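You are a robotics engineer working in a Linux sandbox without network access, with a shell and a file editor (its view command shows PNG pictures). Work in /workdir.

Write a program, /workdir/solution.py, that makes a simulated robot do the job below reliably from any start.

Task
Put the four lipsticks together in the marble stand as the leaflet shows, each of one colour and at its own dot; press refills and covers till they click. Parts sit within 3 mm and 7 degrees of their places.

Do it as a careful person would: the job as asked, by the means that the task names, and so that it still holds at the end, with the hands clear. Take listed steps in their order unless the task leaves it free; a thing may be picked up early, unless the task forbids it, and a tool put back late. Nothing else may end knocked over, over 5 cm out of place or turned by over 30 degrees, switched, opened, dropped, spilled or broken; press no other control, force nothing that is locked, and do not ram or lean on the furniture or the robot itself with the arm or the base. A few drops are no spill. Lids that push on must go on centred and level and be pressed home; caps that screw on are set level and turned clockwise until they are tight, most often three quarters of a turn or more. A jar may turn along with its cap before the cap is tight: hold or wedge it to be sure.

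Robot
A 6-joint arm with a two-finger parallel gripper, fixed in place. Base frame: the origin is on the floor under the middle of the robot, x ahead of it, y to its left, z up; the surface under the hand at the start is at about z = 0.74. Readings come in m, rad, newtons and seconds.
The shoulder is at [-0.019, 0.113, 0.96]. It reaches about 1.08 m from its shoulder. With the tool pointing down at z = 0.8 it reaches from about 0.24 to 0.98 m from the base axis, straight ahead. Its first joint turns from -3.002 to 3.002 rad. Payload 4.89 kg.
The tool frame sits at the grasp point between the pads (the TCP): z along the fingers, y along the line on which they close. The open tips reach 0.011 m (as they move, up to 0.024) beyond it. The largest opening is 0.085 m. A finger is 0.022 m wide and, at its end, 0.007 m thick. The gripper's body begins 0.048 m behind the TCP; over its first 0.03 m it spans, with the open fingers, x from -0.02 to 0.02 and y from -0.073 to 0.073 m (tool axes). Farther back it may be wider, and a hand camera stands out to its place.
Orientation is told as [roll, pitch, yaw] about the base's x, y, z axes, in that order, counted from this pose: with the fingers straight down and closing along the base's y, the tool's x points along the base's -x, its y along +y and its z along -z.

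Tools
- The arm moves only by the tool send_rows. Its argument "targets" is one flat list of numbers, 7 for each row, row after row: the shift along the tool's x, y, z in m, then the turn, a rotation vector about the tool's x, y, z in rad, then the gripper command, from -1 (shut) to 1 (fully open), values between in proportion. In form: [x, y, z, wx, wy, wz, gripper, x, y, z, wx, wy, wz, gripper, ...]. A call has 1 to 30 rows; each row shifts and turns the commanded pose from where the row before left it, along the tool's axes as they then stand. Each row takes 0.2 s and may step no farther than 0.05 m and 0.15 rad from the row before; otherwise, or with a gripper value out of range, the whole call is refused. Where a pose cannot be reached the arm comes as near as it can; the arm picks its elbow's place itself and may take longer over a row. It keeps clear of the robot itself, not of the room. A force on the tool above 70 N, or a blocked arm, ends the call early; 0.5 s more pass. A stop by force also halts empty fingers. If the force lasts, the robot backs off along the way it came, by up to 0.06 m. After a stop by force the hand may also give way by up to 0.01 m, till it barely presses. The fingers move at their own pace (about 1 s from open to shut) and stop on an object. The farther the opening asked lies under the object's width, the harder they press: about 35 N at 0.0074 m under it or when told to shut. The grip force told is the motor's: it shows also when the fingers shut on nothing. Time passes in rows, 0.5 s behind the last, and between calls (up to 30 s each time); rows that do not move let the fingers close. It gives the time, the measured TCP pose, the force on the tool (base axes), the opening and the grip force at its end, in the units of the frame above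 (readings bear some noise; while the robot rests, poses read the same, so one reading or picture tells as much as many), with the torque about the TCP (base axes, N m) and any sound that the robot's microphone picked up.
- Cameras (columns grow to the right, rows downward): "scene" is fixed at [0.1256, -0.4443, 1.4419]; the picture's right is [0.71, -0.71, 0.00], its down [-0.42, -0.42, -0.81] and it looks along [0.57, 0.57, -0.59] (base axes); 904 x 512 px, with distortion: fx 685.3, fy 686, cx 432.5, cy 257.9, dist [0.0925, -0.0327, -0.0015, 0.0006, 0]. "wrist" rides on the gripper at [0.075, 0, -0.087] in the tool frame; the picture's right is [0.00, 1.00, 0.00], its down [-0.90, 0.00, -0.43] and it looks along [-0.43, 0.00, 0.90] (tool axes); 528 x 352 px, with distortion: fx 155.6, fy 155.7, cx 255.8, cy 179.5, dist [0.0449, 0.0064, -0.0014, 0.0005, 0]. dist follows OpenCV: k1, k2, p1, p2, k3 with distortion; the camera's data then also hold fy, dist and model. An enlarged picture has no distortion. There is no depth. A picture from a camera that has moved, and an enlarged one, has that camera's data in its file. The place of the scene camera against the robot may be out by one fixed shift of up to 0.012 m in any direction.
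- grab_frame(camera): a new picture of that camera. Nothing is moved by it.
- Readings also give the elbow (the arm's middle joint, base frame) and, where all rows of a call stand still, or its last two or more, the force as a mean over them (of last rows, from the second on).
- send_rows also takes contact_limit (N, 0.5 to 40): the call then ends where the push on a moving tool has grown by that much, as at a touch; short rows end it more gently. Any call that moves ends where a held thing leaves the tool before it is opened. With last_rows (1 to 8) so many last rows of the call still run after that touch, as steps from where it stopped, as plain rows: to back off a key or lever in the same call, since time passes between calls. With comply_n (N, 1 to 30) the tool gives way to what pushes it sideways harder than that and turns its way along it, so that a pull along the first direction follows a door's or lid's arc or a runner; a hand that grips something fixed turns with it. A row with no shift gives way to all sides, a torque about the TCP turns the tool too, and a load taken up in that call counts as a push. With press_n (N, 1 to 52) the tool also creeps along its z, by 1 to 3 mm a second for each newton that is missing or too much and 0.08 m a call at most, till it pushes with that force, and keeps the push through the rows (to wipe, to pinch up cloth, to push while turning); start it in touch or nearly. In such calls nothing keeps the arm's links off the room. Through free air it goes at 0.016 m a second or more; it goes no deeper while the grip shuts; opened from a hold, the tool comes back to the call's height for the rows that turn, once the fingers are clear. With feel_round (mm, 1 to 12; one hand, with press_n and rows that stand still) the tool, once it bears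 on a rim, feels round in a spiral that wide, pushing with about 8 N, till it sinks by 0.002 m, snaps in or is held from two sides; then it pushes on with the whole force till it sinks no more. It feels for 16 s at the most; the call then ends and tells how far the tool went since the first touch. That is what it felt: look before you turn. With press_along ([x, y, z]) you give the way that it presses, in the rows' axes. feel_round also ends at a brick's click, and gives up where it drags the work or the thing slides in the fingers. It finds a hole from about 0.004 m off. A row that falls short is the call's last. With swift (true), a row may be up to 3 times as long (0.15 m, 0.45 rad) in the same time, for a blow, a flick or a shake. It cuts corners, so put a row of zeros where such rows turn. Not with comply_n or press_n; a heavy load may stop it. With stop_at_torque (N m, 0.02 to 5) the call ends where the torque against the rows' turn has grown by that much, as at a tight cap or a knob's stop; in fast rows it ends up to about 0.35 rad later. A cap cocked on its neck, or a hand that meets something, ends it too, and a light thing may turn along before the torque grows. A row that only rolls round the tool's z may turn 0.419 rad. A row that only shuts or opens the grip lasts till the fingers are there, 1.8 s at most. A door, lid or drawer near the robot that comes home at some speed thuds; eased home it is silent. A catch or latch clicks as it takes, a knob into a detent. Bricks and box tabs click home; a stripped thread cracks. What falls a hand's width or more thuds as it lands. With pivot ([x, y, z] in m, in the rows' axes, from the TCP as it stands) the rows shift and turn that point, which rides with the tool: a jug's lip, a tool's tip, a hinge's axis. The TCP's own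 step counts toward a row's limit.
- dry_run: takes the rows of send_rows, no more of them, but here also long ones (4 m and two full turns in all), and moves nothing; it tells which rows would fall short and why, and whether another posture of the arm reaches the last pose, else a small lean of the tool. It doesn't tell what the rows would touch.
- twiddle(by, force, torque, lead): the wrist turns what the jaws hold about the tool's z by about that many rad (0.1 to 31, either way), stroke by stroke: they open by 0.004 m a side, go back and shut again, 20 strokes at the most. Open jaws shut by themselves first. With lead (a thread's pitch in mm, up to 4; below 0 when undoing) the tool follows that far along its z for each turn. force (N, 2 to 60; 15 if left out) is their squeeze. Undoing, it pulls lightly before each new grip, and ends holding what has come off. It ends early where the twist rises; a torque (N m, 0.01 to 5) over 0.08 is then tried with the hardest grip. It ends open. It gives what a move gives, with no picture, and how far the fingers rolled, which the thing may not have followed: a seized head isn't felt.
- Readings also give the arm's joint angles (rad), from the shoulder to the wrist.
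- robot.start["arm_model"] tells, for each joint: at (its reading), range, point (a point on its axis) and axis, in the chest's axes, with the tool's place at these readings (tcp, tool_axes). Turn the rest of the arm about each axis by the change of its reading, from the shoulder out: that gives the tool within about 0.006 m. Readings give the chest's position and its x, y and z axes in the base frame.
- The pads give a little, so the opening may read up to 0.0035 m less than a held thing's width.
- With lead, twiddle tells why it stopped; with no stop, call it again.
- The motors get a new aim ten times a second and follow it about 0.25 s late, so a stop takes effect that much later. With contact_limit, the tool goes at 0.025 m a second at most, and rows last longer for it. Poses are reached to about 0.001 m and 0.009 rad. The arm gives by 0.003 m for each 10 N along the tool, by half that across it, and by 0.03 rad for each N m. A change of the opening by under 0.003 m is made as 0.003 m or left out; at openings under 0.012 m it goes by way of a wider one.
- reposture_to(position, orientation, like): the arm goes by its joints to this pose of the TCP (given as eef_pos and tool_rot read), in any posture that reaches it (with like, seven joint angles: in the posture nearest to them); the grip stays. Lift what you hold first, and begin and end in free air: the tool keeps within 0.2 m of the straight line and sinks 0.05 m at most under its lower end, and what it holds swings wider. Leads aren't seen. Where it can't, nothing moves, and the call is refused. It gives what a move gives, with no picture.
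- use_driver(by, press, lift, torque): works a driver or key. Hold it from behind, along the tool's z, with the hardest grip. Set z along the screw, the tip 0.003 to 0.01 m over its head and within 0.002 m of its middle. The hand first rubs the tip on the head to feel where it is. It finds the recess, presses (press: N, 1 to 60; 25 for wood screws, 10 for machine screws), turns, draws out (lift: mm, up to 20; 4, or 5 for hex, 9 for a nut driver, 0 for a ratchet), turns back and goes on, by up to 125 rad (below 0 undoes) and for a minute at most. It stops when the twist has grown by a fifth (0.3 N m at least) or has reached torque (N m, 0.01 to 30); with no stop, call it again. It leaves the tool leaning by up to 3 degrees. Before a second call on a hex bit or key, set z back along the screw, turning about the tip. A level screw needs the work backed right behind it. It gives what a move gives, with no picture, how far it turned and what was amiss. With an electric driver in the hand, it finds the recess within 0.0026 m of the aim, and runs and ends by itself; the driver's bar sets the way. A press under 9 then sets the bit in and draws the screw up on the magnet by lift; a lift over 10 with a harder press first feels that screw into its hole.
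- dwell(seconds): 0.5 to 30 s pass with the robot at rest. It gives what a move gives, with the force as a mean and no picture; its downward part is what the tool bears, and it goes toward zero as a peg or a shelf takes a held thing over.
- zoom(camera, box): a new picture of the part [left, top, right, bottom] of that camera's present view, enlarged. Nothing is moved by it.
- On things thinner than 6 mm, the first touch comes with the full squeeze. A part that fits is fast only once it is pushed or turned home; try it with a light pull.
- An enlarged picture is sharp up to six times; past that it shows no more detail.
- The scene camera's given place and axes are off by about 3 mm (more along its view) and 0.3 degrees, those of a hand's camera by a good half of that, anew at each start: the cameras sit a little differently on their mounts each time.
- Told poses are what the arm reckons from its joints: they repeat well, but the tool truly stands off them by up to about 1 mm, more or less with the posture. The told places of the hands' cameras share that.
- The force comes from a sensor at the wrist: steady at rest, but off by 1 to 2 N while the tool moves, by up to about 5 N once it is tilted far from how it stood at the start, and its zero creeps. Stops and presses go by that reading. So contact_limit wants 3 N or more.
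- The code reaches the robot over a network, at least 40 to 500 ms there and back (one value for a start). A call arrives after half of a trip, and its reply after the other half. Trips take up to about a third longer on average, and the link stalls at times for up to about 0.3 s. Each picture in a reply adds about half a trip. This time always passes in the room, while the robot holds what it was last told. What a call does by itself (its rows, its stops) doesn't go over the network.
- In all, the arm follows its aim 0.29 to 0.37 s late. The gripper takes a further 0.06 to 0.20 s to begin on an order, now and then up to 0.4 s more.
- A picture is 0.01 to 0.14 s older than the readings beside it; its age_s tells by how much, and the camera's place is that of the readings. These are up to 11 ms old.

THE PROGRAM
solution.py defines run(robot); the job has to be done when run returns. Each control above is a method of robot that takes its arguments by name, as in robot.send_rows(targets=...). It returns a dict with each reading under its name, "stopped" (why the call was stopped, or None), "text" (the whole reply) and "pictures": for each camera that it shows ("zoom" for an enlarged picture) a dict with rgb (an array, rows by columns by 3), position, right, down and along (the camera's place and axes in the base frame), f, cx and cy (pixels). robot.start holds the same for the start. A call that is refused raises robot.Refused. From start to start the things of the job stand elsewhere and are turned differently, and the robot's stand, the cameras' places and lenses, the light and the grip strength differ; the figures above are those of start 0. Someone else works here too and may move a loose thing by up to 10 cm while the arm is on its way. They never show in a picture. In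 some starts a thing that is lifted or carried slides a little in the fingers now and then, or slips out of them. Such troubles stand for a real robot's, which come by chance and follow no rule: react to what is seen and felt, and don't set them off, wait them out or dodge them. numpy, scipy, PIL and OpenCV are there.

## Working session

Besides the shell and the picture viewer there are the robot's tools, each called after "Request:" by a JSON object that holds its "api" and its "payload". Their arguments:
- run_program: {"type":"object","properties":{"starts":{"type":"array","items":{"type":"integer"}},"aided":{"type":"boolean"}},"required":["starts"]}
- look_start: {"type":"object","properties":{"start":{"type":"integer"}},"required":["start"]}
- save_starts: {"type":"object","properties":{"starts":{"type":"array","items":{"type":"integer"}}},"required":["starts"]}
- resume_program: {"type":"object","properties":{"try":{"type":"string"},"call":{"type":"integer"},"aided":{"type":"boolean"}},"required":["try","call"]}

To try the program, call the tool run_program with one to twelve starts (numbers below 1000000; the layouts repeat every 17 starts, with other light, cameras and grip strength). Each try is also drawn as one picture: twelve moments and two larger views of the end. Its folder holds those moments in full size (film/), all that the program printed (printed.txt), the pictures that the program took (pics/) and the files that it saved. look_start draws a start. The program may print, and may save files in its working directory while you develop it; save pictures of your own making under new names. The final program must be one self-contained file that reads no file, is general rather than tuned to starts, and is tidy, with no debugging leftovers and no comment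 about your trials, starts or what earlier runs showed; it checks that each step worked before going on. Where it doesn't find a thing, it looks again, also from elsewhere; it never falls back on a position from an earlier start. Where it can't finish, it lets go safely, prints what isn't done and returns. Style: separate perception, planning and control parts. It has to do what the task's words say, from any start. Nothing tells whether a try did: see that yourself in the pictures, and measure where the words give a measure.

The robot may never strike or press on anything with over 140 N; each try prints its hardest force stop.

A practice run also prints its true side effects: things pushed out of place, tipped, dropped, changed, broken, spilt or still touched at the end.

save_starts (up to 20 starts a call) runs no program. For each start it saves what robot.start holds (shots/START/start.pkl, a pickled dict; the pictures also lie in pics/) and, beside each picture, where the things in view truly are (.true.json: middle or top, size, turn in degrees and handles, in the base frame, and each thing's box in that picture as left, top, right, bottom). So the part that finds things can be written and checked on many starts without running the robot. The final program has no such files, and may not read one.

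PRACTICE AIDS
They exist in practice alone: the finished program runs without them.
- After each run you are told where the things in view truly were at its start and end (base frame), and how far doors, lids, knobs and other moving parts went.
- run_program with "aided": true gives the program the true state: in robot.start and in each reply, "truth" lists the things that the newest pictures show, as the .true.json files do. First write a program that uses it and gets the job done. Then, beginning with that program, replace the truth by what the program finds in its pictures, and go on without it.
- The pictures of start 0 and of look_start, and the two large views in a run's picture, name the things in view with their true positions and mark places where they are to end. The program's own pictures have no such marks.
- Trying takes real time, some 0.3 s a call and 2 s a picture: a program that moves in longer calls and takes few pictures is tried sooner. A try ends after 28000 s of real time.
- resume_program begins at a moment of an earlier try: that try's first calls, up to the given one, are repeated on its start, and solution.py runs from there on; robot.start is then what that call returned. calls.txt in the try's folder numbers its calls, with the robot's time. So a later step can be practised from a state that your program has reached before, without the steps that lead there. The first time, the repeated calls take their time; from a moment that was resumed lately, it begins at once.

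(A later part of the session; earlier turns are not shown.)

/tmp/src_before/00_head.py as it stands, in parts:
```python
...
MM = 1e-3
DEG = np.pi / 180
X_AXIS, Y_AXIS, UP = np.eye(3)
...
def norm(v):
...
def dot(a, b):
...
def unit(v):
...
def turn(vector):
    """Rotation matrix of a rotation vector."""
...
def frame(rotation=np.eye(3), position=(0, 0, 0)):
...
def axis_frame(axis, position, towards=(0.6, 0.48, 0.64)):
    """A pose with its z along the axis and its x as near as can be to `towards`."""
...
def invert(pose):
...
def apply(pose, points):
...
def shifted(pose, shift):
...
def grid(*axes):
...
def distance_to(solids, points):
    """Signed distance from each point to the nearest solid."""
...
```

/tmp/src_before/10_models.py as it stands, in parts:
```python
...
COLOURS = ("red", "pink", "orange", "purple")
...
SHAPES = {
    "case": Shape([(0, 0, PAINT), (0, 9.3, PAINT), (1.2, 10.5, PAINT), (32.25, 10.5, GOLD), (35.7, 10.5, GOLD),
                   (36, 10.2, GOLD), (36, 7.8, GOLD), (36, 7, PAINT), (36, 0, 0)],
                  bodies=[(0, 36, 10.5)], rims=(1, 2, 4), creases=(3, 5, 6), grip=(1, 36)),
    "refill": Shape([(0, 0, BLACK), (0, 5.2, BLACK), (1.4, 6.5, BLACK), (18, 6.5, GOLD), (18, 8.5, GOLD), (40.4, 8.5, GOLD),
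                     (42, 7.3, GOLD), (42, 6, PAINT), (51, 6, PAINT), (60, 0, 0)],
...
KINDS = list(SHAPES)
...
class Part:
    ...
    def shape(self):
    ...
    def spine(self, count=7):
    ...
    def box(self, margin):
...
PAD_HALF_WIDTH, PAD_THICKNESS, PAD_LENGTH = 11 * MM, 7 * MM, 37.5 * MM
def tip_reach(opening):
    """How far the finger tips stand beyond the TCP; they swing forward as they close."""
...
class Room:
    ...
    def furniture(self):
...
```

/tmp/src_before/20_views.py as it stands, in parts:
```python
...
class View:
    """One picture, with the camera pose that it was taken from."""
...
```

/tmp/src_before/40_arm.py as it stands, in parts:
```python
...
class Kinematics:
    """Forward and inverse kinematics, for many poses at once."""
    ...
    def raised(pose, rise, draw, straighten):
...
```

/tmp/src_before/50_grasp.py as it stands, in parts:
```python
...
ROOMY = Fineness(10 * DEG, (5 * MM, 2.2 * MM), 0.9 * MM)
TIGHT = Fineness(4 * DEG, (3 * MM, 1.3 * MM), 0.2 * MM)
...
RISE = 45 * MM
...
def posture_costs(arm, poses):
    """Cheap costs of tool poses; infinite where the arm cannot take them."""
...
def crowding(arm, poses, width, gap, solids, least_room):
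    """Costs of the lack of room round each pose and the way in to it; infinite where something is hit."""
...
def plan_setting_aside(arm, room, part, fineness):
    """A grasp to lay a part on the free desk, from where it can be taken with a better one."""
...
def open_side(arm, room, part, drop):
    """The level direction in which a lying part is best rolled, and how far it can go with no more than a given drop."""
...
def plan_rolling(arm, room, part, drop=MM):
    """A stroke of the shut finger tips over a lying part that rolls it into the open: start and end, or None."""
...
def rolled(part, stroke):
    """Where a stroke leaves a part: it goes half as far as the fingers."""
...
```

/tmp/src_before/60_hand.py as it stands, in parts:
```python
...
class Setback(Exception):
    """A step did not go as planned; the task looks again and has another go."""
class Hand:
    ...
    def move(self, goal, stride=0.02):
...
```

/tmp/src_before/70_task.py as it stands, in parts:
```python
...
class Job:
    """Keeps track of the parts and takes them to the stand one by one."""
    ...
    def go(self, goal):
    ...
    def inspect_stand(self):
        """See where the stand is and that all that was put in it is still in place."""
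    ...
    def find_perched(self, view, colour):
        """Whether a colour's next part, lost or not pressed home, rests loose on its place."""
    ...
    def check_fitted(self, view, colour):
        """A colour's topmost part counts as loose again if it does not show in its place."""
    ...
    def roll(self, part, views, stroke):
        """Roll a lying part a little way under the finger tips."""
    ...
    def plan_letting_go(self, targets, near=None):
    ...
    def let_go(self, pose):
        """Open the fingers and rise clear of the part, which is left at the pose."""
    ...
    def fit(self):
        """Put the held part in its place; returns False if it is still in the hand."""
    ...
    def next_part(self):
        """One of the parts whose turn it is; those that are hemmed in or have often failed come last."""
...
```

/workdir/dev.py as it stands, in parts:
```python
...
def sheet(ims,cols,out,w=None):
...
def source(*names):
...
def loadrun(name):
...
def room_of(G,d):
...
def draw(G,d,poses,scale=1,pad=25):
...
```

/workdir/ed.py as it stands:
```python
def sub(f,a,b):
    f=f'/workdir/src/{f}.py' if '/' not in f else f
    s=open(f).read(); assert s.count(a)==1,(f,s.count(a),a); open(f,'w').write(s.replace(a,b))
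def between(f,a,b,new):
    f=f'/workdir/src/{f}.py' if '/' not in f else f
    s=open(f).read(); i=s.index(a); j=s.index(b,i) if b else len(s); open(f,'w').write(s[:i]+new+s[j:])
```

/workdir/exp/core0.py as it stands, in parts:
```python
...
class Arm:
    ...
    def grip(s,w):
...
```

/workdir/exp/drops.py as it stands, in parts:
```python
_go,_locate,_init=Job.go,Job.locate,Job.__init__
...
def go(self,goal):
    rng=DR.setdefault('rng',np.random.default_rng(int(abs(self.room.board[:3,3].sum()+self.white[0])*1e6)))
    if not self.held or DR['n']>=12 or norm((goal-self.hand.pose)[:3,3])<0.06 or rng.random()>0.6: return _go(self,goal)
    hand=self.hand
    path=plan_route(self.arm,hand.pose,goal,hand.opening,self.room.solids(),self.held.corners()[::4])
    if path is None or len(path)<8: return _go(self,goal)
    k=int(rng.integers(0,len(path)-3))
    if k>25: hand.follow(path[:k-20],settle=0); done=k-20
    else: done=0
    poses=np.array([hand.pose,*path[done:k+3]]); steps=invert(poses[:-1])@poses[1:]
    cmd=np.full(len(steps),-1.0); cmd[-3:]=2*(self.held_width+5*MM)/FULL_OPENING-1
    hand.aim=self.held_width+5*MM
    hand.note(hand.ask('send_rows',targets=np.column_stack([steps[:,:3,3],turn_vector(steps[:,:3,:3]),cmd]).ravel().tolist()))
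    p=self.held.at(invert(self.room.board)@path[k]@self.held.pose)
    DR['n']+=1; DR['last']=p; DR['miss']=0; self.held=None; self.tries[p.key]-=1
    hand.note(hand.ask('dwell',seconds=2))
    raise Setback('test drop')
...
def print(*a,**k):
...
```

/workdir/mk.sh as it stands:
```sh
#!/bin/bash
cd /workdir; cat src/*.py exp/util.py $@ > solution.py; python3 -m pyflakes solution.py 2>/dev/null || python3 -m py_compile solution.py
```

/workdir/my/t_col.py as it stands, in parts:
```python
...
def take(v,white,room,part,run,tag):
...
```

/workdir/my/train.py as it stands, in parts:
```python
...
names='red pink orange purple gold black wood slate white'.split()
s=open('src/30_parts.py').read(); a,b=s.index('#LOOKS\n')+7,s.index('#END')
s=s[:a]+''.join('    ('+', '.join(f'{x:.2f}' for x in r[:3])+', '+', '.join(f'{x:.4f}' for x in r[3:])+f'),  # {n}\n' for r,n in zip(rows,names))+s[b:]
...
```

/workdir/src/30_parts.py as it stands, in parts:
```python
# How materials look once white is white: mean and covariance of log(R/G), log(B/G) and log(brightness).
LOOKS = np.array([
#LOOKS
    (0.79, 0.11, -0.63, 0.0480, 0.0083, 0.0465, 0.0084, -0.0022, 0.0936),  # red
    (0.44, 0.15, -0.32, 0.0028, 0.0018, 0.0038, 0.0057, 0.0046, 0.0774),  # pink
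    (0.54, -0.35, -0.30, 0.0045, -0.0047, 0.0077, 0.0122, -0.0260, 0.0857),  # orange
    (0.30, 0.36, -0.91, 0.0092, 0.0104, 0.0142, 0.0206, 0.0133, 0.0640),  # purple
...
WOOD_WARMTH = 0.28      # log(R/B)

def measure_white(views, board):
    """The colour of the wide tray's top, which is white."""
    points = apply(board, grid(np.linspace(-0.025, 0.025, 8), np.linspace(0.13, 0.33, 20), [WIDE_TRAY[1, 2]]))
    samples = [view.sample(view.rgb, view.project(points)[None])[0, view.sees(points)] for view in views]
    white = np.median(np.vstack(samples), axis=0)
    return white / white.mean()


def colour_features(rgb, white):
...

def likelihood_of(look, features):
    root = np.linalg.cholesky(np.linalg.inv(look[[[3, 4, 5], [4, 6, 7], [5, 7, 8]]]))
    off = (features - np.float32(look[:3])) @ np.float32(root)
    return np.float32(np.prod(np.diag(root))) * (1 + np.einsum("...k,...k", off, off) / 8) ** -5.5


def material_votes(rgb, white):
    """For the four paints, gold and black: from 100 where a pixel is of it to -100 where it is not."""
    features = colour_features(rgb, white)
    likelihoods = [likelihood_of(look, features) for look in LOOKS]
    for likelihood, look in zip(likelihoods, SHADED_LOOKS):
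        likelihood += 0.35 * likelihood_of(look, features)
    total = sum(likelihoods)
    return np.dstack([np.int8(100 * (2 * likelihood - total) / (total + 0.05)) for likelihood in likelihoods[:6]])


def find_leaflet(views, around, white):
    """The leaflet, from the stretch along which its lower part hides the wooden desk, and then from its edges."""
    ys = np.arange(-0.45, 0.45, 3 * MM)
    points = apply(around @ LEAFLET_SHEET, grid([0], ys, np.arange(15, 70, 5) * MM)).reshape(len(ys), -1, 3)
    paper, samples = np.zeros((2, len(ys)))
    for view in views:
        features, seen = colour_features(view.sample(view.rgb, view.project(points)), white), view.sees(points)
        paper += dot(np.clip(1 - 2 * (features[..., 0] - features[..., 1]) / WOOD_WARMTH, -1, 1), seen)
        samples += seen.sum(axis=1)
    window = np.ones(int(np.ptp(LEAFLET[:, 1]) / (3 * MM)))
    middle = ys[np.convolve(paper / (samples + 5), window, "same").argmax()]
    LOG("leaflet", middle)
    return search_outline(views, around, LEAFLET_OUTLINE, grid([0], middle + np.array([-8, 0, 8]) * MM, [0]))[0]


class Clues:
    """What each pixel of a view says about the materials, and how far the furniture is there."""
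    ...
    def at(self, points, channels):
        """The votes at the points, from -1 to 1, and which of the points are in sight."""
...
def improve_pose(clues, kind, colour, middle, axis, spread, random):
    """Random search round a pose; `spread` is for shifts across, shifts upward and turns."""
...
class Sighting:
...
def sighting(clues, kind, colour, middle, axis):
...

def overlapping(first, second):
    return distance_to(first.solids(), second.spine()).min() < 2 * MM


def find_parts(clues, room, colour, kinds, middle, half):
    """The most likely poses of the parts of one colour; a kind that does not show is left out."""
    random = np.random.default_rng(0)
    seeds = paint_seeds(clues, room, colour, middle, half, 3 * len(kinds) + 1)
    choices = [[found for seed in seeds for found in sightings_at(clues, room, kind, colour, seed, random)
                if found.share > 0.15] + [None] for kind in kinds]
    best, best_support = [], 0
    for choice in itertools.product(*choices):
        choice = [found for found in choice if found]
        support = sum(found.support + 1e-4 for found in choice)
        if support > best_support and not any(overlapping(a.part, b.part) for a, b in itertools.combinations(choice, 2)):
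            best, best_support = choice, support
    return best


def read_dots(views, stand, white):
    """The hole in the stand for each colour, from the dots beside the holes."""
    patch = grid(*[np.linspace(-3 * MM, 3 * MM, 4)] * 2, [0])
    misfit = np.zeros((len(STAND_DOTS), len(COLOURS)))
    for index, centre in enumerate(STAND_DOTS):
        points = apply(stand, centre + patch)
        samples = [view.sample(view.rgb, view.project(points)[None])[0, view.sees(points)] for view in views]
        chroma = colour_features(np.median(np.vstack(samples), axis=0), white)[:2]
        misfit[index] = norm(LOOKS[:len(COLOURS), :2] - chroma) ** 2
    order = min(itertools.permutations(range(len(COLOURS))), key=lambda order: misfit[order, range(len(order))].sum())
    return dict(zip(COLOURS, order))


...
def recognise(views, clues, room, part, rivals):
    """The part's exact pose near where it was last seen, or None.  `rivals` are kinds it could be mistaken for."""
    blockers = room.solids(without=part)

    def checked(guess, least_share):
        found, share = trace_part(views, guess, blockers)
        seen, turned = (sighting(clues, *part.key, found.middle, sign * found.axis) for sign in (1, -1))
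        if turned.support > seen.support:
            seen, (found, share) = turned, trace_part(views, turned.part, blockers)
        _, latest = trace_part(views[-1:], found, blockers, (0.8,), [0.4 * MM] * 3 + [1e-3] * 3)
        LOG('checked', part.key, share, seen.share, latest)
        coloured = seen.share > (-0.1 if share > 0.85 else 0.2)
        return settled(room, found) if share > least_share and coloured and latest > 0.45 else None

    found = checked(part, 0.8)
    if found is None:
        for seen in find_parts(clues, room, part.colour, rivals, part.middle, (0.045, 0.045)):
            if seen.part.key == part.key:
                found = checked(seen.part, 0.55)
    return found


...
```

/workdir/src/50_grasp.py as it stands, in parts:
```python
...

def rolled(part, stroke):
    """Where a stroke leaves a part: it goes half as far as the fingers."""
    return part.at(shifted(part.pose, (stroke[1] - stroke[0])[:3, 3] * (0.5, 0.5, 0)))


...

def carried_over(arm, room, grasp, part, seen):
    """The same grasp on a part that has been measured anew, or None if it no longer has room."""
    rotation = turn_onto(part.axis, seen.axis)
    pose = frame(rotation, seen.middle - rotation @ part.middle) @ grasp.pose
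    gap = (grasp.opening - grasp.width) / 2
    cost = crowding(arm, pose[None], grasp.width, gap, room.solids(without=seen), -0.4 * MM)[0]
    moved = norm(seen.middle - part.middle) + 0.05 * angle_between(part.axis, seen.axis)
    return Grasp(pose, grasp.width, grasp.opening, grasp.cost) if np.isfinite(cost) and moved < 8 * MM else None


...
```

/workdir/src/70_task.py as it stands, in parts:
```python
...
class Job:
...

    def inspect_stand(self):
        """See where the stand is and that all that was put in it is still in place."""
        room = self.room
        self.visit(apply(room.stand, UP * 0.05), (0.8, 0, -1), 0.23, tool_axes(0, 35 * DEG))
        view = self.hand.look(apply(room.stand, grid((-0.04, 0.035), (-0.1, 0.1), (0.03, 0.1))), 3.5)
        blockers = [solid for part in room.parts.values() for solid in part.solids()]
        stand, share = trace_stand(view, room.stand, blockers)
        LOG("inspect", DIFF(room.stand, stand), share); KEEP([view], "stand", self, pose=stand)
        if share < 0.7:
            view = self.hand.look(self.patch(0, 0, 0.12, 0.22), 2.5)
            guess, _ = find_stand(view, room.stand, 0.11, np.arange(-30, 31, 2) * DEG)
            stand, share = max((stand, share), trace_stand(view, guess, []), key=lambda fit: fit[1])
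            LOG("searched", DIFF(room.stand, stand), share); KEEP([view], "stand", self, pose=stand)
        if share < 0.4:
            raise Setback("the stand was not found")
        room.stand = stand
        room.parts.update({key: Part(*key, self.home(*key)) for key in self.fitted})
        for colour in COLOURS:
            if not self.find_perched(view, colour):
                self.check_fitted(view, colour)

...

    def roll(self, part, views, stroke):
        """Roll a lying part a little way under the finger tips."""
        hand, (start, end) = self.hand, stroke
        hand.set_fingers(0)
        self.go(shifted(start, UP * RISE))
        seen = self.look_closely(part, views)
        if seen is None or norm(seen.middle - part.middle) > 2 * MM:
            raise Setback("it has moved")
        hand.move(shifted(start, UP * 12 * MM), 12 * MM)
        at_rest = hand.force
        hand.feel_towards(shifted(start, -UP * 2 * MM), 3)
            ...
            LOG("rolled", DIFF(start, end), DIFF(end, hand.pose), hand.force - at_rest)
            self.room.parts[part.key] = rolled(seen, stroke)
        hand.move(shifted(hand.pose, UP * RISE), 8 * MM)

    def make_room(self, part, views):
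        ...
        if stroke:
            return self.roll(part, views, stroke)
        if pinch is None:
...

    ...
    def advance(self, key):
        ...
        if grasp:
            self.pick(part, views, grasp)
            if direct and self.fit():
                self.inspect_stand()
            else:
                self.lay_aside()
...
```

```bash
cd /workdir; cat > /tmp/e3.py <<'EOF'
from ed import *
between('30_parts','LOOKS = np.array([','def measure_white','''LOOKS = {
    "red": (0.79, 0.11, -0.63, 0.0480, 0.0083, 0.0465, 0.0084, -0.0022, 0.0936),
    "pink": (0.44, 0.15, -0.32, 0.0028, 0.0018, 0.0038, 0.0057, 0.0046, 0.0774),
    "orange": (0.54, -0.35, -0.30, 0.0045, -0.0047, 0.0077, 0.0122, -0.0260, 0.0857),
    "purple": (0.30, 0.36, -0.91, 0.0092, 0.0104, 0.0142, 0.0206, 0.0133, 0.0640),
    "gold": (0.19, -0.40, -0.51, 0.0031, -0.0034, -0.0018, 0.0106, -0.0056, 0.0547),
    "black": (0.02, 0.04, -1.25, 0.0025, -0.0037, 0.0030, 0.0074, -0.0097, 0.0610),
    "wood": (0.11, -0.17, -0.27, 0.0007, -0.0004, -0.0012, 0.0011, -0.0017, 0.0395),
    "slate": (-0.05, 0.09, -0.89, 0.0008, -0.0007, 0.0011, 0.0013, -0.0029, 0.0335),
    "white": (0.01, 0.00, -0.15, 0.0003, -0.0001, -0.0011, 0.0004, 0.0005, 0.0445),
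}
LOOKS_IN_SHADE = {
    "orange": (0.49, -0.11, -0.93, 0.0098, -0.0052, 0.0106, 0.0105, -0.0168, 0.0476),
    "gold": (0.17, -0.29, -0.98, 0.0022, -0.0026, 0.0037, 0.0071, -0.0095, 0.0294),
}


''')
between('30_parts','def likelihood_of','def find_leaflet','''def likelihood_of(look, features):
    root = np.linalg.cholesky(np.linalg.inv(np.take(look, [[3, 4, 5], [4, 6, 7], [5, 7, 8]])))
    off = (features - np.float32(look[:3])) @ np.float32(root)
    return np.float32(np.prod(np.diag(root))) * (1 + np.einsum("...k,...k", off, off) / 8) ** -5.5


def material_votes(rgb, white):
    """For the four paints, gold and black: from 100 where a pixel is of it to -100 where it is not."""
    features = colour_features(rgb, white)
    likelihoods = {name: likelihood_of(look, features) for name, look in LOOKS.items()}
    for name, look in LOOKS_IN_SHADE.items():
        likelihoods[name] += 0.35 * likelihood_of(look, features)
    total = sum(likelihoods.values())
    return np.dstack([np.int8(100 * (2 * likelihoods[name] - total) / (total + 0.05))
                      for name in (*COLOURS, "gold", "black")])


''')
sub('30_parts','''    ys = np.arange(-0.45, 0.45, 3 * MM)
''','''    ys, warmth_of_wood = np.arange(-0.45, 0.45, 3 * MM), LOOKS["wood"][0] - LOOKS["wood"][1]
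''')
sub('30_parts','/ WOOD_WARMTH','/ warmth_of_wood')
sub('30_parts','norm(LOOKS[:len(COLOURS), :2] - chroma) ** 2','[norm(LOOKS[colour][:2] - chroma) ** 2 for colour in COLOURS]')
sub('30_parts','if found.share > 0.15]','if found.share > 0.1]')
sub('30_parts','''                found = checked(seen.part, 0.55)
    return found
''','''                found = checked(seen.part, 0.55)
    return found or checked(leaning_pose(clues, part), 0.7)
''')
sub('30_parts','''def overlapping(''','''def leaning_pose(clues, part):
    """The best pose near a part's last one, at any slant: it may be caught in a hole or rest against something."""
    random, choices = np.random.default_rng(0), []
    for axis in (part.axis, -part.axis) * 2:
        middle = part.middle
        for spread in ((5 * MM, 5 * MM, 0.5), (3 * MM, 3 * MM, 0.25), (1.5 * MM, 1.5 * MM, 0.12)):
            middle, axis = improve_pose(clues, *part.key, middle, axis, spread, random)
        choices.append(sighting(clues, *part.key, middle, axis))
    return max(choices, key=lambda seen: seen.support).part


def overlapping(''')
EOF
./py /tmp/e3.py
cat > my/t_rec.py <<'EOF'
from dev import *
def LOG(*a): print('    ',*[round(x,2) if isinstance(x,float) else x for x in a])
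exec(source('00','10','20','30'))
# replays every close look that found nothing
for r in sys.argv[1:]:
    L=loadrun(r); log=open(f'runs/{r}/log.txt').read().split('\n')
    ok={int(l[1:].split()[0]) for l in log if '] look ' in l}
    for n in sorted({d['n'] for d in L['views'] if d['tag']=='pick'}-ok):
        ds=[d for d in L['views'] if d['tag']=='pick' and d['n']==n]
        if len(ds)==1: ds=[d for d in L['views'] if d['tag']=='pick' and d['n']<=n][-3:]
        d=ds[-1]; room=room_of(globals(),d); part=Part(*d['key'],d['pose']); V=[View(x['pic']) for x in ds]
        masked=[k for k in d['fitted'] if norm((room.parts[k].middle-part.middle)[:2])>8*MM]
        clues=[Clues(v,L['white'],room.furniture()+[room.parts[k].box(4*MM) for k in masked],2) for v in V]
        print(r,n,part.key,len(V),np.round(apply(invert(room.board),part.middle)*1e3)); t=time.time()
        f=recognise(V,clues,room,part,[k for k in KINDS if (k,part.colour) not in d['fitted']])
        print('   ->',f and (np.round(apply(invert(room.board),f.middle)*1e3),np.round(f.axis,2)),round(time.time()-t,1))
EOF
./py my/t_rec.py 024_start207 024_start216 024_start204 024_start209 023_start107 2>&1 | cut -c1-150
```

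```text
024_start207 824 ('case', 'purple') 2 [  9. -23.  32.]
     checked ('case', 'purple') 0.21 0.79 0.25
     checked ('case', 'purple') 0.46 0.6 0.2
     checked ('case', 'purple') 0.86 0.84 0.85
   -> (array([  1., -23.,  43.]), array([-0.76,  0.02,  0.65])) 0.5
024_start207 939 ('case', 'purple') 2 [  7. -23.  35.]
     checked ('case', 'purple') 0.41 0.58 0.69
     checked ('case', 'purple') 0.37 0.63 0.4
     checked ('case', 'purple') 0.85 0.86 0.82
   -> (array([  1., -23.,  43.]), array([-0.76,  0.02,  0.65])) 0.4
024_start207 1445 ('cover', 'pink') 3 [ -63. -183.   18.]
     checked ('cover', 'pink') 0.72 0.2 0.0
     checked ('cover', 'pink') 0.72 0.2 0.0
     checked ('cover', 'pink') 0.72 0.2 0.0
   -> None 0.4
024_start204 317 ('case', 'red') 2 [ 9. 68. 45.]
     checked ('case', 'red') 0.55 0.71 0.61
     checked ('case', 'red') 0.32 0.63 0.12
     checked ('case', 'red') 0.83 0.82 0.88
   -> (array([ 9., 66., 43.]), array([ 0.19, -0.84,  0.51])) 0.4
024_start204 1206 ('refill', 'red') 3 [-121.  251.    8.]
     checked ('refill', 'red') 0.49 0.32 0.0
     checked ('refill', 'red') 0.49 0.32 0.0
     checked ('refill', 'red') 0.49 0.32 0.0
   -> None 0.4
024_start204 1215 ('refill', 'red') 2 [-121.  251.    8.]
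     checked ('refill', 'red') 0.0 -0.98 0.0
     checked ('refill', 'red') 0.0 0.0 0.0
   -> None 0.3
024_start209 1146 ('case', 'pink') 2 [ 6. 24. 36.]
     checked ('case', 'pink') 0.86 -0.19 0.83
     checked ('case', 'pink') 0.33 0.3 0.21
     checked ('case', 'pink') 0.15 0.7 0.0
   -> None 0.3
024_start209 1155 ('case', 'pink') 2 [ 6. 25. 36.]
     checked ('case', 'pink') 0.86 -0.2 0.85
     checked ('case', 'pink') 0.37 0.56 0.26
     checked ('case', 'pink') 0.13 0.62 0.05
   -> None 0.3
024_start209 1260 ('case', 'pink') 2 [ 8. 27. 44.]
     checked ('case', 'pink') 0.24 -0.64 0.25
     checked ('case', 'pink') 0.86 0.11 0.84
   -> (array([ 6., 24., 36.]), array([0., 0., 1.])) 0.2
024_start209 1270 ('case', 'pink') 2 [ 6. 24. 36.]
     checked ('case', 'pink') 0.88 -0.23 0.84
     checked ('case', 'pink') 0.51 0.45 0.56
     checked ('case', 'pink') 0.39 0.66 0.75
   -> None 0.4
024_start209 1471 ('case', 'pink') 3 [-168.   37.   18.]
     checked ('case', 'pink') 0.42 -0.02 0.01
     checked ('case', 'pink') 0.15 0.08 0.11
   -> None 0.4
023_start107 102 ('case', 'pink') 3 [-120.  298.   18.]
     checked ('case', 'pink') 0.6 -0.03 0.04
     checked ('case', 'pink') 0.6 -0.03 0.04
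   -> None 0.4
```

```bash
cd /workdir; cat > /tmp/e4.py <<'EOF'
from ed import *
sub('30_parts','''    return found or checked(leaning_pose(clues, part), 0.7)
''','''    if found is None:
        guess = leaning_pose(clues, part)
        if 0.2 < abs(guess.axis[2]) < 0.98:
            found = checked(guess, 0.7)
    return found
''')
EOF
./py /tmp/e4.py; grep -n -B14 -m1 "no clear way" runs/024_start209/log.txt | cut -c1-170;  grep -A30 -m1 "no clear way" runs/024_start209/log.txt | cut -c1-170; echo; grep -n "refill-red" runs/024_start216/log.txt | tail -45 | cut -c1-150
```

```text
273-[1264 1272] height case-orange -0.0816 0.94
274-[1264 1272] height case-purple -0.76 0.92
275-[1270 1279] checked case-pink 0.88 -0.23 0.84
276-[1270 1279] checked case-pink 0.51 0.45 0.56
277-[1366 1333] survey 12 11
278-[1372 1351] checked case-pink 0.35 -0.56 0.25
279-[1372 1351] checked case-pink 0.81 0.36 0.76
280-[1372 1351] look case-pink d[7.6, 13.4, -23.6] 83.4deg 
281-[1376 1382] checked case-pink 0.79 0.43 0.92
282-[1376 1382] checked case-pink 0.80 0.43 0.92
283-[1376 1382] look case-pink d[0.1, 0.0, 0.0] 0.0deg 
284-[1376 1382] grasp 3.8(a45A r0 g5.0 d16.0 h29 w21)
285-[1379 1388] down d[0.2, 0.1, 0.0] 0.2deg [0.5, 0.0, 0.1]
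286-[1380 1390] shut 0.0207 [0.0, -0.2, 0.7]
287:[1381 1392] SETBACK pink case no clear way 
[1381 1392] SETBACK pink case no clear way 
[1383 1399] == case-pink 4
[1386 1405] held d[-0.6, 1.1, 0.8] 0.5deg 0.71 0.0207 
[1388 1410] laid d[0.2, 0.5, 0.5] 0.1deg [0.5, 0.1, 1.3]
[1396 1421] checked case-pink 0.62 0.35 0.47
[1396 1421] checked case-pink 0.65 0.35 0.54
[1396 1421] look case-pink d[0.8, -1.0, -0.5] 0.1deg 
[1400 1432] checked case-pink 0.67 0.45 0.71
[1400 1432] checked case-pink 0.67 0.45 0.72
[1400 1432] look case-pink d[0.0, -0.2, 0.0] 0.0deg 
[1400 1432] grasp 2.4(a45A r0 g5.0 d16.0 h29 w21)
[1403 1439] down d[0.0, 0.5, -0.4] 0.5deg [-0.8, 0.9, 1.3]
[1404 1440] shut 0.0207 [-0.8, 1.0, 1.3]
[1405 1443] SETBACK pink case no clear way 
[1407 1453] == case-pink 5
[1410 1455] held d[0.7, -0.0, 0.7] 1.1deg 0.76 0.0207 
[1412 1461] laid d[0.7, 0.2, 0.6] 0.1deg [-0.8, 0.8, 2.0]
[1420 1471] checked case-pink 0.63 0.31 0.53
[1420 1471] checked case-pink 0.65 0.31 0.55
[1420 1471] look case-pink d[-0.7, 0.2, -0.7] 0.2deg 
[1424 1481] checked case-pink 0.66 0.49 0.71
[1424 1481] checked case-pink 0.67 0.49 0.75
[1424 1481] look case-pink d[0.0, -0.1, 0.0] 0.0deg 
[1424 1481] grasp 2.4(a45A r0 g5.0 d16.0 h29 w21)
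[1427 1487] down d[0.1, -0.0, -0.3] 0.3deg [-0.5, 1.0, 0.6]
[1428 1489] shut 0.0207 [-0.5, 1.0, 1.8]
[1429 1491] SETBACK pink case no clear way 
[1431 1498] == case-pink 6
[1434 1500] held d[0.5, 0.2, 0.5] 1.6deg 0.84 0.0207 
[1436 1506] laid d[0.2, 0.1, 0.7] 0.3deg [-0.4, 0.5, 1.5]
[1444 1515] checked case-pink 0.65 0.33 0.54

393:[1827 1728] == refill-red 8
394:[1833 1735] checked refill-red 0.98 0.69 0.95
395:[1833 1735] look refill-red d[0.1, -0.2, 0.0] 0.1deg 
396:[1836 1747] checked refill-red 0.97 0.73 0.94
397:[1836 1747] look refill-red d[-0.0, -0.0, 0.0] 0.1deg 
400:[1840 1755] == refill-red 9
401:[1846 1762] checked refill-red 0.97 0.67 0.95
402:[1846 1762] look refill-red d[0.1, 0.2, 0.0] 0.0deg 
403:[1850 1772] checked refill-red 0.88 0.71 0.85
404:[1850 1772] look refill-red d[-0.1, -0.0, 0.0] 0.0deg 
407:[1854 1781] == refill-red 10
408:[1860 1788] checked refill-red 0.96 0.66 0.90
409:[1860 1788] look refill-red d[0.1, -0.3, 0.0] 0.1deg 
410:[1863 1800] checked refill-red 0.95 0.73 0.93
411:[1863 1800] look refill-red d[-0.1, -0.0, 0.0] 0.1deg 
414:[1867 1808] == refill-red 11
415:[1873 1815] checked refill-red 0.99 0.67 0.97
416:[1873 1815] look refill-red d[-0.1, 0.1, 0.0] 0.1deg 
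417:[1877 1825] checked refill-red 0.95 0.73 0.86
418:[1877 1825] look refill-red d[-0.0, 0.0, 0.0] 0.0deg 
421:[1881 1833] == refill-red 12
422:[1887 1840] checked refill-red 0.93 0.67 0.85
423:[1887 1840] look refill-red d[0.2, -0.0, 0.0] 0.1deg 
424:[1890 1852] checked refill-red 0.93 0.73 0.94
425:[1890 1852] look refill-red d[-0.0, -0.0, 0.0] 0.1deg 
428:[1894 1860] == refill-red 13
429:[1902 1868] checked refill-red 0.97 0.70 0.95
430:[1902 1868] look refill-red d[0.0, 0.3, 0.0] 0.1deg 
431:[1906 1878] checked refill-red 0.94 0.73 0.88
432:[1906 1878] look refill-red d[-0.1, -0.1, 0.0] 0.0deg 
435:[1910 1886] == refill-red 14
436:[1916 1893] checked refill-red 0.97 0.66 0.94
437:[1916 1893] look refill-red d[-0.1, -0.2, 0.0] 0.1deg 
438:[1919 1905] checked refill-red 0.94 0.72 1.00
439:[1919 1905] look refill-red d[-0.0, 0.0, 0.0] 0.0deg 
442:[1923 1913] == refill-red 15
443:[1929 1920] checked refill-red 0.98 0.72 0.97
444:[1929 1920] look refill-red d[-0.0, 0.0, 0.0] 0.1deg 
445:[1933 1930] checked refill-red 0.94 0.73 0.86
446:[1933 1930] look refill-red d[-0.0, 0.1, 0.0] 0.0deg 
449:[1937 1938] == refill-red 16
450:[1943 1945] checked refill-red 0.98 0.68 0.96
451:[1943 1945] look refill-red d[-0.0, -0.1, 0.0] 0.1deg 
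452:[1946 1957] checked refill-red 0.98 0.73 0.95
453:[1946 1957] look refill-red d[0.0, -0.1, 0.0] 0.1deg 
```

```bash
cd /workdir; sed -n 335,400p runs/024_start216/log.txt | cut -c1-190; cat > my/v15.py <<'EOF'
from dev import *
exec(source('00','10','20','30'))
L=loadrun('024_start216')
ds=[d for d in L['views'] if d['tag']=='pick' and 1830<d['n']<1851]
room=room_of(globals(),ds[-1]); p=room.parts['refill','red'].at(invert(room.board)@room.parts['refill','red'].pose); print(p.middle*1e3,p.axis)
sheet([draw(globals(),d,[d['pose']],1,120) for d in ds[:3]],3,'my/o.png',450)
EOF
./py my/v15.py
```

```text
[1632 1485] height case-purple -0.22 0.89
[1727 1535] survey 12 11
[1733 1552] checked refill-purple 0.97 0.82 0.97
[1733 1552] look refill-purple d[-1.0, 0.0, 0.0] 0.1deg 
[1733 1552] DROP refill-purple -83.00 -24.00 76.00 48.61 -0.64 -0.0015 0.77 end -121.00 -23.00 9.00 0.0000
[1737 1557] checked refill-purple 0.97 0.80 0.94
[1737 1557] look refill-purple d[-0.0, 0.0, 0.0] 0.0deg 
[1737 1557] grasp 2.4(a75B r0 g5.0 d5.0 h32 w17)
[1740 1563] down d[-0.3, -0.1, -1.0] 0.4deg [-0.4, -1.2, 0.9]
[1741 1564] shut 0.0168 [-0.3, -1.2, 1.1]
[1745 1574] held d[0.5, 0.3, -0.5] 0.4deg 0.91 0.0168 
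[1746 1574] stand d[-0.5, 0.4, 0.2] 0.0deg 0.75
[1748 1578] over d[-0.1, -0.3, 0.2] 0.1deg 
[1749 1580] slide 1.87 [-0.6, 0.3] [0.1, 0.2, 2.2]
[1750 1582] push -0.40 [-0.4, 0.1, 9.8] False
[1751 1583] push -0.60 [-0.3, 0.1, 15.1] False
[1752 1584]    ! ['heard: snap']
[1752 1584] push -1.30 [-0.3, 0.6, 16.1] True
[1759 1596] inspect d[-0.2, 0.1, 0.0] 0.0deg 0.98
[1759 1596] height case-red -0.69 0.89
[1759 1596] height refill-pink -0.37 0.93
[1759 1596] height refill-orange 0.52 0.97
[1759 1596] height refill-purple 0.28 0.90
[1759 1596] == refill-red 3
[1765 1603] checked refill-red 0.96 0.60 0.93
[1765 1603] look refill-red d[-0.1, 0.1, 0.0] 0.8deg 
[1769 1613] checked refill-red 0.95 0.70 0.93
[1769 1613] look refill-red d[-0.0, -0.1, 0.0] 0.1deg 
[1771 1617] touch d[0.6, -0.3, 0.9] 0.3deg [0.0, 0.1, 0.2]
[1772 1619] rolled d[0.0, -10.0, 0.4] 0.0deg d[0.6, -0.3, 0.9] 0.3deg [-0.9, 0.2, 4.4]
[1773 1622] == refill-red 4
[1779 1628] checked refill-red 0.96 0.69 0.90
[1779 1628] look refill-red d[-0.0, -0.4, 0.0] 0.1deg 
[1782 1641] checked refill-red 0.96 0.73 0.98
[1782 1641] look refill-red d[-0.1, -0.1, 0.0] 0.1deg 
[1784 1644] touch d[-0.4, 0.0, 0.5] 0.3deg [0.1, 0.1, 1.0]
[1785 1647] rolled d[-0.0, 6.0, 0.0] 0.0deg d[-0.1, 0.6, 0.6] 0.1deg [-0.4, -1.1, 4.6]
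[1786 1649] == refill-red 5
[1792 1656] checked refill-red 0.97 0.69 0.96
[1792 1656] look refill-red d[0.1, 0.1, 0.0] 0.1deg 
[1796 1666] checked refill-red 0.91 0.72 0.86
[1796 1666] look refill-red d[-0.1, 0.1, 0.0] 0.1deg 
[1798 1670] touch d[-0.1, 0.3, 0.7] 0.2deg [0.2, 0.2, 0.4]
[1799 1672] rolled d[0.0, -6.0, 0.0] 0.0deg d[-0.2, -0.3, 0.5] 0.2deg [-1.3, 0.4, 6.6]
[1800 1675] == refill-red 6
[1806 1682] checked refill-red 0.98 0.69 0.97
[1806 1682] look refill-red d[-0.0, -0.3, 0.0] 0.1deg 
[1809 1694] checked refill-red 0.97 0.73 0.99
[1809 1694] look refill-red d[0.0, -0.0, 0.0] 0.0deg 
[1811 1698] touch d[-0.2, -0.1, 0.7] 0.2deg [0.4, 0.2, 0.3]
[1812 1700] rolled d[-0.0, 6.0, 0.0] 0.0deg d[-0.2, 0.4, 0.6] 0.3deg [-1.1, 0.3, 4.4]
[1813 1702] == refill-red 7
[1819 1709] checked refill-red 0.99 0.66 0.97
[1819 1709] look refill-red d[0.0, 0.3, 0.0] 0.0deg 
[1823 1719] checked refill-red 0.94 0.68 0.86
[1823 1719] look refill-red d[0.0, -0.0, 0.0] 0.0deg 
[1825 1724] touch d[0.4, 0.2, 0.6] 0.2deg [0.2, 0.1, 0.4]
[1826 1726] rolled d[0.0, -6.0, 0.0] 0.0deg d[0.4, -0.2, 0.5] 0.2deg [-0.5, -0.3, 4.5]
[1827 1728] == refill-red 8
[1833 1735] checked refill-red 0.98 0.69 0.95
[1833 1735] look refill-red d[0.1, -0.2, 0.0] 0.1deg 
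[1836 1747] checked refill-red 0.97 0.73 0.94
[1836 1747] look refill-red d[-0.0, -0.0, 0.0] 0.1deg 
[1838 1751] touch d[0.0, -0.3, 0.6] 0.4deg [0.0, 0.3, 0.1]
[1839 1753] rolled d[-0.0, 6.0, 0.0] 0.0deg d[0.2, 0.3, 0.4] 0.4deg [-2.5, -0.3, 6.9]
[1840 1755] == refill-red 9
[ -8.76520382 111.32674156  16.49734646] [ 9.99993041e-01  3.73056785e-03 -3.98900365e-05]
```

View /workdir/my/o.png

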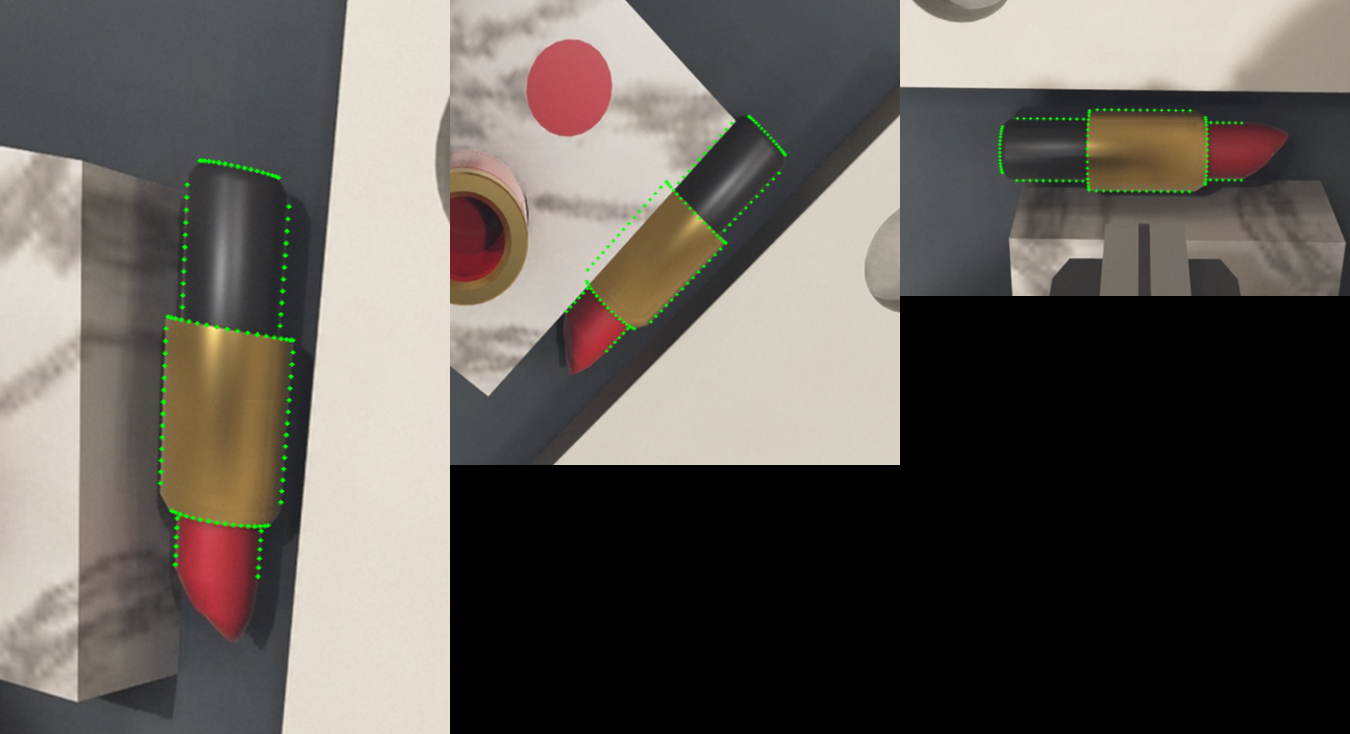

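```bash
cd /workdir; cat > /tmp/e5.py <<'EOF'
from ed import *
between('50_grasp','def rolled(','def carried_over','''def plan_dragging(arm, room, part):
    """A stroke of the shut finger tips that slides a lying part lengthwise out of a slot: start and end, or None."""
    if abs(part.axis[2]) > 0.1 or open_side(arm, room, part, 15 * MM)[1] > 10 * MM:
        return None
    solids = room.solids(without=part)
    senses = (-1,) if part.kind == "refill" else (1, -1)      # never towards the soft tip
    sense, spin, tilt = grid(senses, np.arange(0, 360, 90) * DEG, np.arange(-30, 31, 15) * DEG).T[..., None]
    contact = axis_frame(-UP, apply(part.pose, UP * part.shape.grip.mean()) + UP * part.shape.radius, part.axis)
    tips = -np.sign(tilt) * PAD_THICKNESS * Y_AXIS - tip_reach(0) * UP
    starts = contact @ frame(turn(spin * UP)) @ frame(turn(tilt * X_AXIS)) @ frame(position=tips)
    slides = sense * unit(part.axis * (1, 1, 0)) * 35 * MM
    gaps = distance_to(solids, part.spine() + slides[:, None])
    headroom = distance_to(solids, part.spine() + slides[:, None] + UP * 15 * MM).mean(axis=1)
    costs = np.where(gaps.min(axis=1) > part.shape.radius - 1.5 * MM, 2 * np.abs(tilt[:, 0]) - headroom / MM, np.inf)
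    for poses in (shifted(starts, share * slides) for share in (0, 0.5, 1)):
        costs += posture_costs(arm, poses) + crowding(arm, poses, 0, 0, solids, MM)
    return (starts[costs.argmin()], shifted(starts, slides)[costs.argmin()]) if np.isfinite(costs.min()) else None


def stroked(part, stroke):
    """Where a stroke leaves a part: it slides along with the fingers, and rolls half as far as they go."""
    shift = (stroke[1] - stroke[0])[:3, 3] * (1, 1, 0)
    return part.at(shifted(part.pose, (shift + part.axis * dot(shift, part.axis)) / 2))


def plan_freeing(arm, room, part):
    """For a hemmed-in part: a narrow pinch, and a stroke if that leads to a better hold.  Either may be None.

    A part that rolls off a step may go far, so that is the last choice.
    """
    pinch, stroke = plan_setting_aside(arm, room, part, TIGHT), plan_rolling(arm, room, part)
    later = stroke and plan_setting_aside(arm, room, stroked(part, stroke), TIGHT)
    if later and (pinch is None or later.cost < pinch.cost - 1):
        return pinch, stroke
    if pinch is None:
        return None, plan_dragging(arm, room, part) or stroke or plan_rolling(arm, room, part, 15 * MM)
    return pinch, None


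''')
sub('70_task','''    def roll(self, part, views, stroke):
        """Roll a lying part a little way under the finger tips."""''','''    def nudge(self, part, views, stroke):
        """Roll or slide a lying part a little way under the finger tips."""''')
sub('70_task','rolled(seen, stroke)','stroked(seen, stroke)')
sub('70_task','return self.roll(part','return self.nudge(part')
sub('70_task','''    def inspect_stand(self):
        """See where the stand is and that all that was put in it is still in place."""''','''    def inspect_stand(self, checked=()):
        """See where the stand is, what rests loose on it, and that the work on the given colours is in place."""''')
sub('70_task','''            if not self.find_perched(view, colour):
                self.check_fitted(view, colour)''','''            if not self.find_perched(view, colour) and colour in checked:
                self.check_fitted(view, colour)''')
sub('70_task','''            if direct and self.fit():
                self.inspect_stand()
''','''            if direct and self.fit():
                self.inspect_stand([part.colour] if self.next_part() else COLOURS)
''')
EOF
./py /tmp/e5.py
cat > my/t_drag.py <<'EOF'
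from dev import *
def LOG(*a): pass
exec(source('00','10','20','30','40','50'))
np.set_printoptions(precision=1,suppress=True)
L=loadrun('024_start216'); d=[d for d in L['views'] if d['tag']=='pick' and 1830<d['n']<1851][-1]
arm=Kinematics(L['shoulder'])
for kind in KINDS:
  for y in (110,-110):
    for sg in (1,-1):
        room=room_of(globals(),d); del room.parts['refill','red']; sh=SHAPES[kind]
        p=Part(kind,'x',room.board@axis_frame(sg*X_AXIS,np.array([-3,y,8])*MM+UP*sh.radius-sg*X_AXIS*sh.length/2)); out=[]
        for i in range(6):
            if plan_setting_aside(arm,room,p,ROOMY): out.append('roomy'); break
            pinch,stroke=plan_freeing(arm,room,p)
            if not stroke: out.append('pinch' if pinch else 'STUCK'); break
            p=stroked(p,stroke); out.append(apply(invert(room.board),p.middle)[:2]*1e3)
        print(kind,y,sg,*out,flush=True)
EOF
./py my/t_drag.py
```

```text
case 110 1 roomy
case 110 -1 roomy
case -110 1 roomy
case -110 -1 roomy
refill 110 1 [-38. 110.] pinch
refill 110 -1 [ 32. 110.] pinch
refill -110 1 pinch
refill -110 -1 [  32. -110.] roomy
cover 110 1 roomy
cover 110 -1 roomy
cover -110 1 roomy
cover -110 -1 roomy
```

```bash
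cd /workdir; cat > exp/slot.py <<'EOF'

_fit=Job.fit
SL=dict(n=0)
def fit(self):
    if self.held.kind!='refill' or SL['n']>=2 or self.held.key in SL: return _fit(self)
    sg=(1,-1)[SL['n']]; sh=self.held.shape
    for sg in (sg,-sg):
        for h in (32,40,50):
            target=self.room.board@axis_frame(sg*X_AXIS,np.array([-3,111,h])*MM-sg*X_AXIS*sh.length/2)
            release=self.plan_letting_go([target])
            if release: break
        if release: break
    if release is None: return _fit(self)
    SL['n']+=1; SL[self.held.key]=1
    _go(self,release.raised(RISE)); self.hand.move(release.pose); self.tries[self.held.key]-=1
    LOG('SLOT',self.held.key,sg,h); self.let_go(shifted(target,-UP*(h-16.5)*MM))
    raise Setback('test drop')
Job.fit=fit
EOF
sed -i "s/DR\['n'\]>=12/DR['n']>=8/; s/rng.random()>0.6/rng.random()>0.45/" exp/drops.py; ./mk.sh exp/drops.py exp/slot.py
```

```text
(no output)
```

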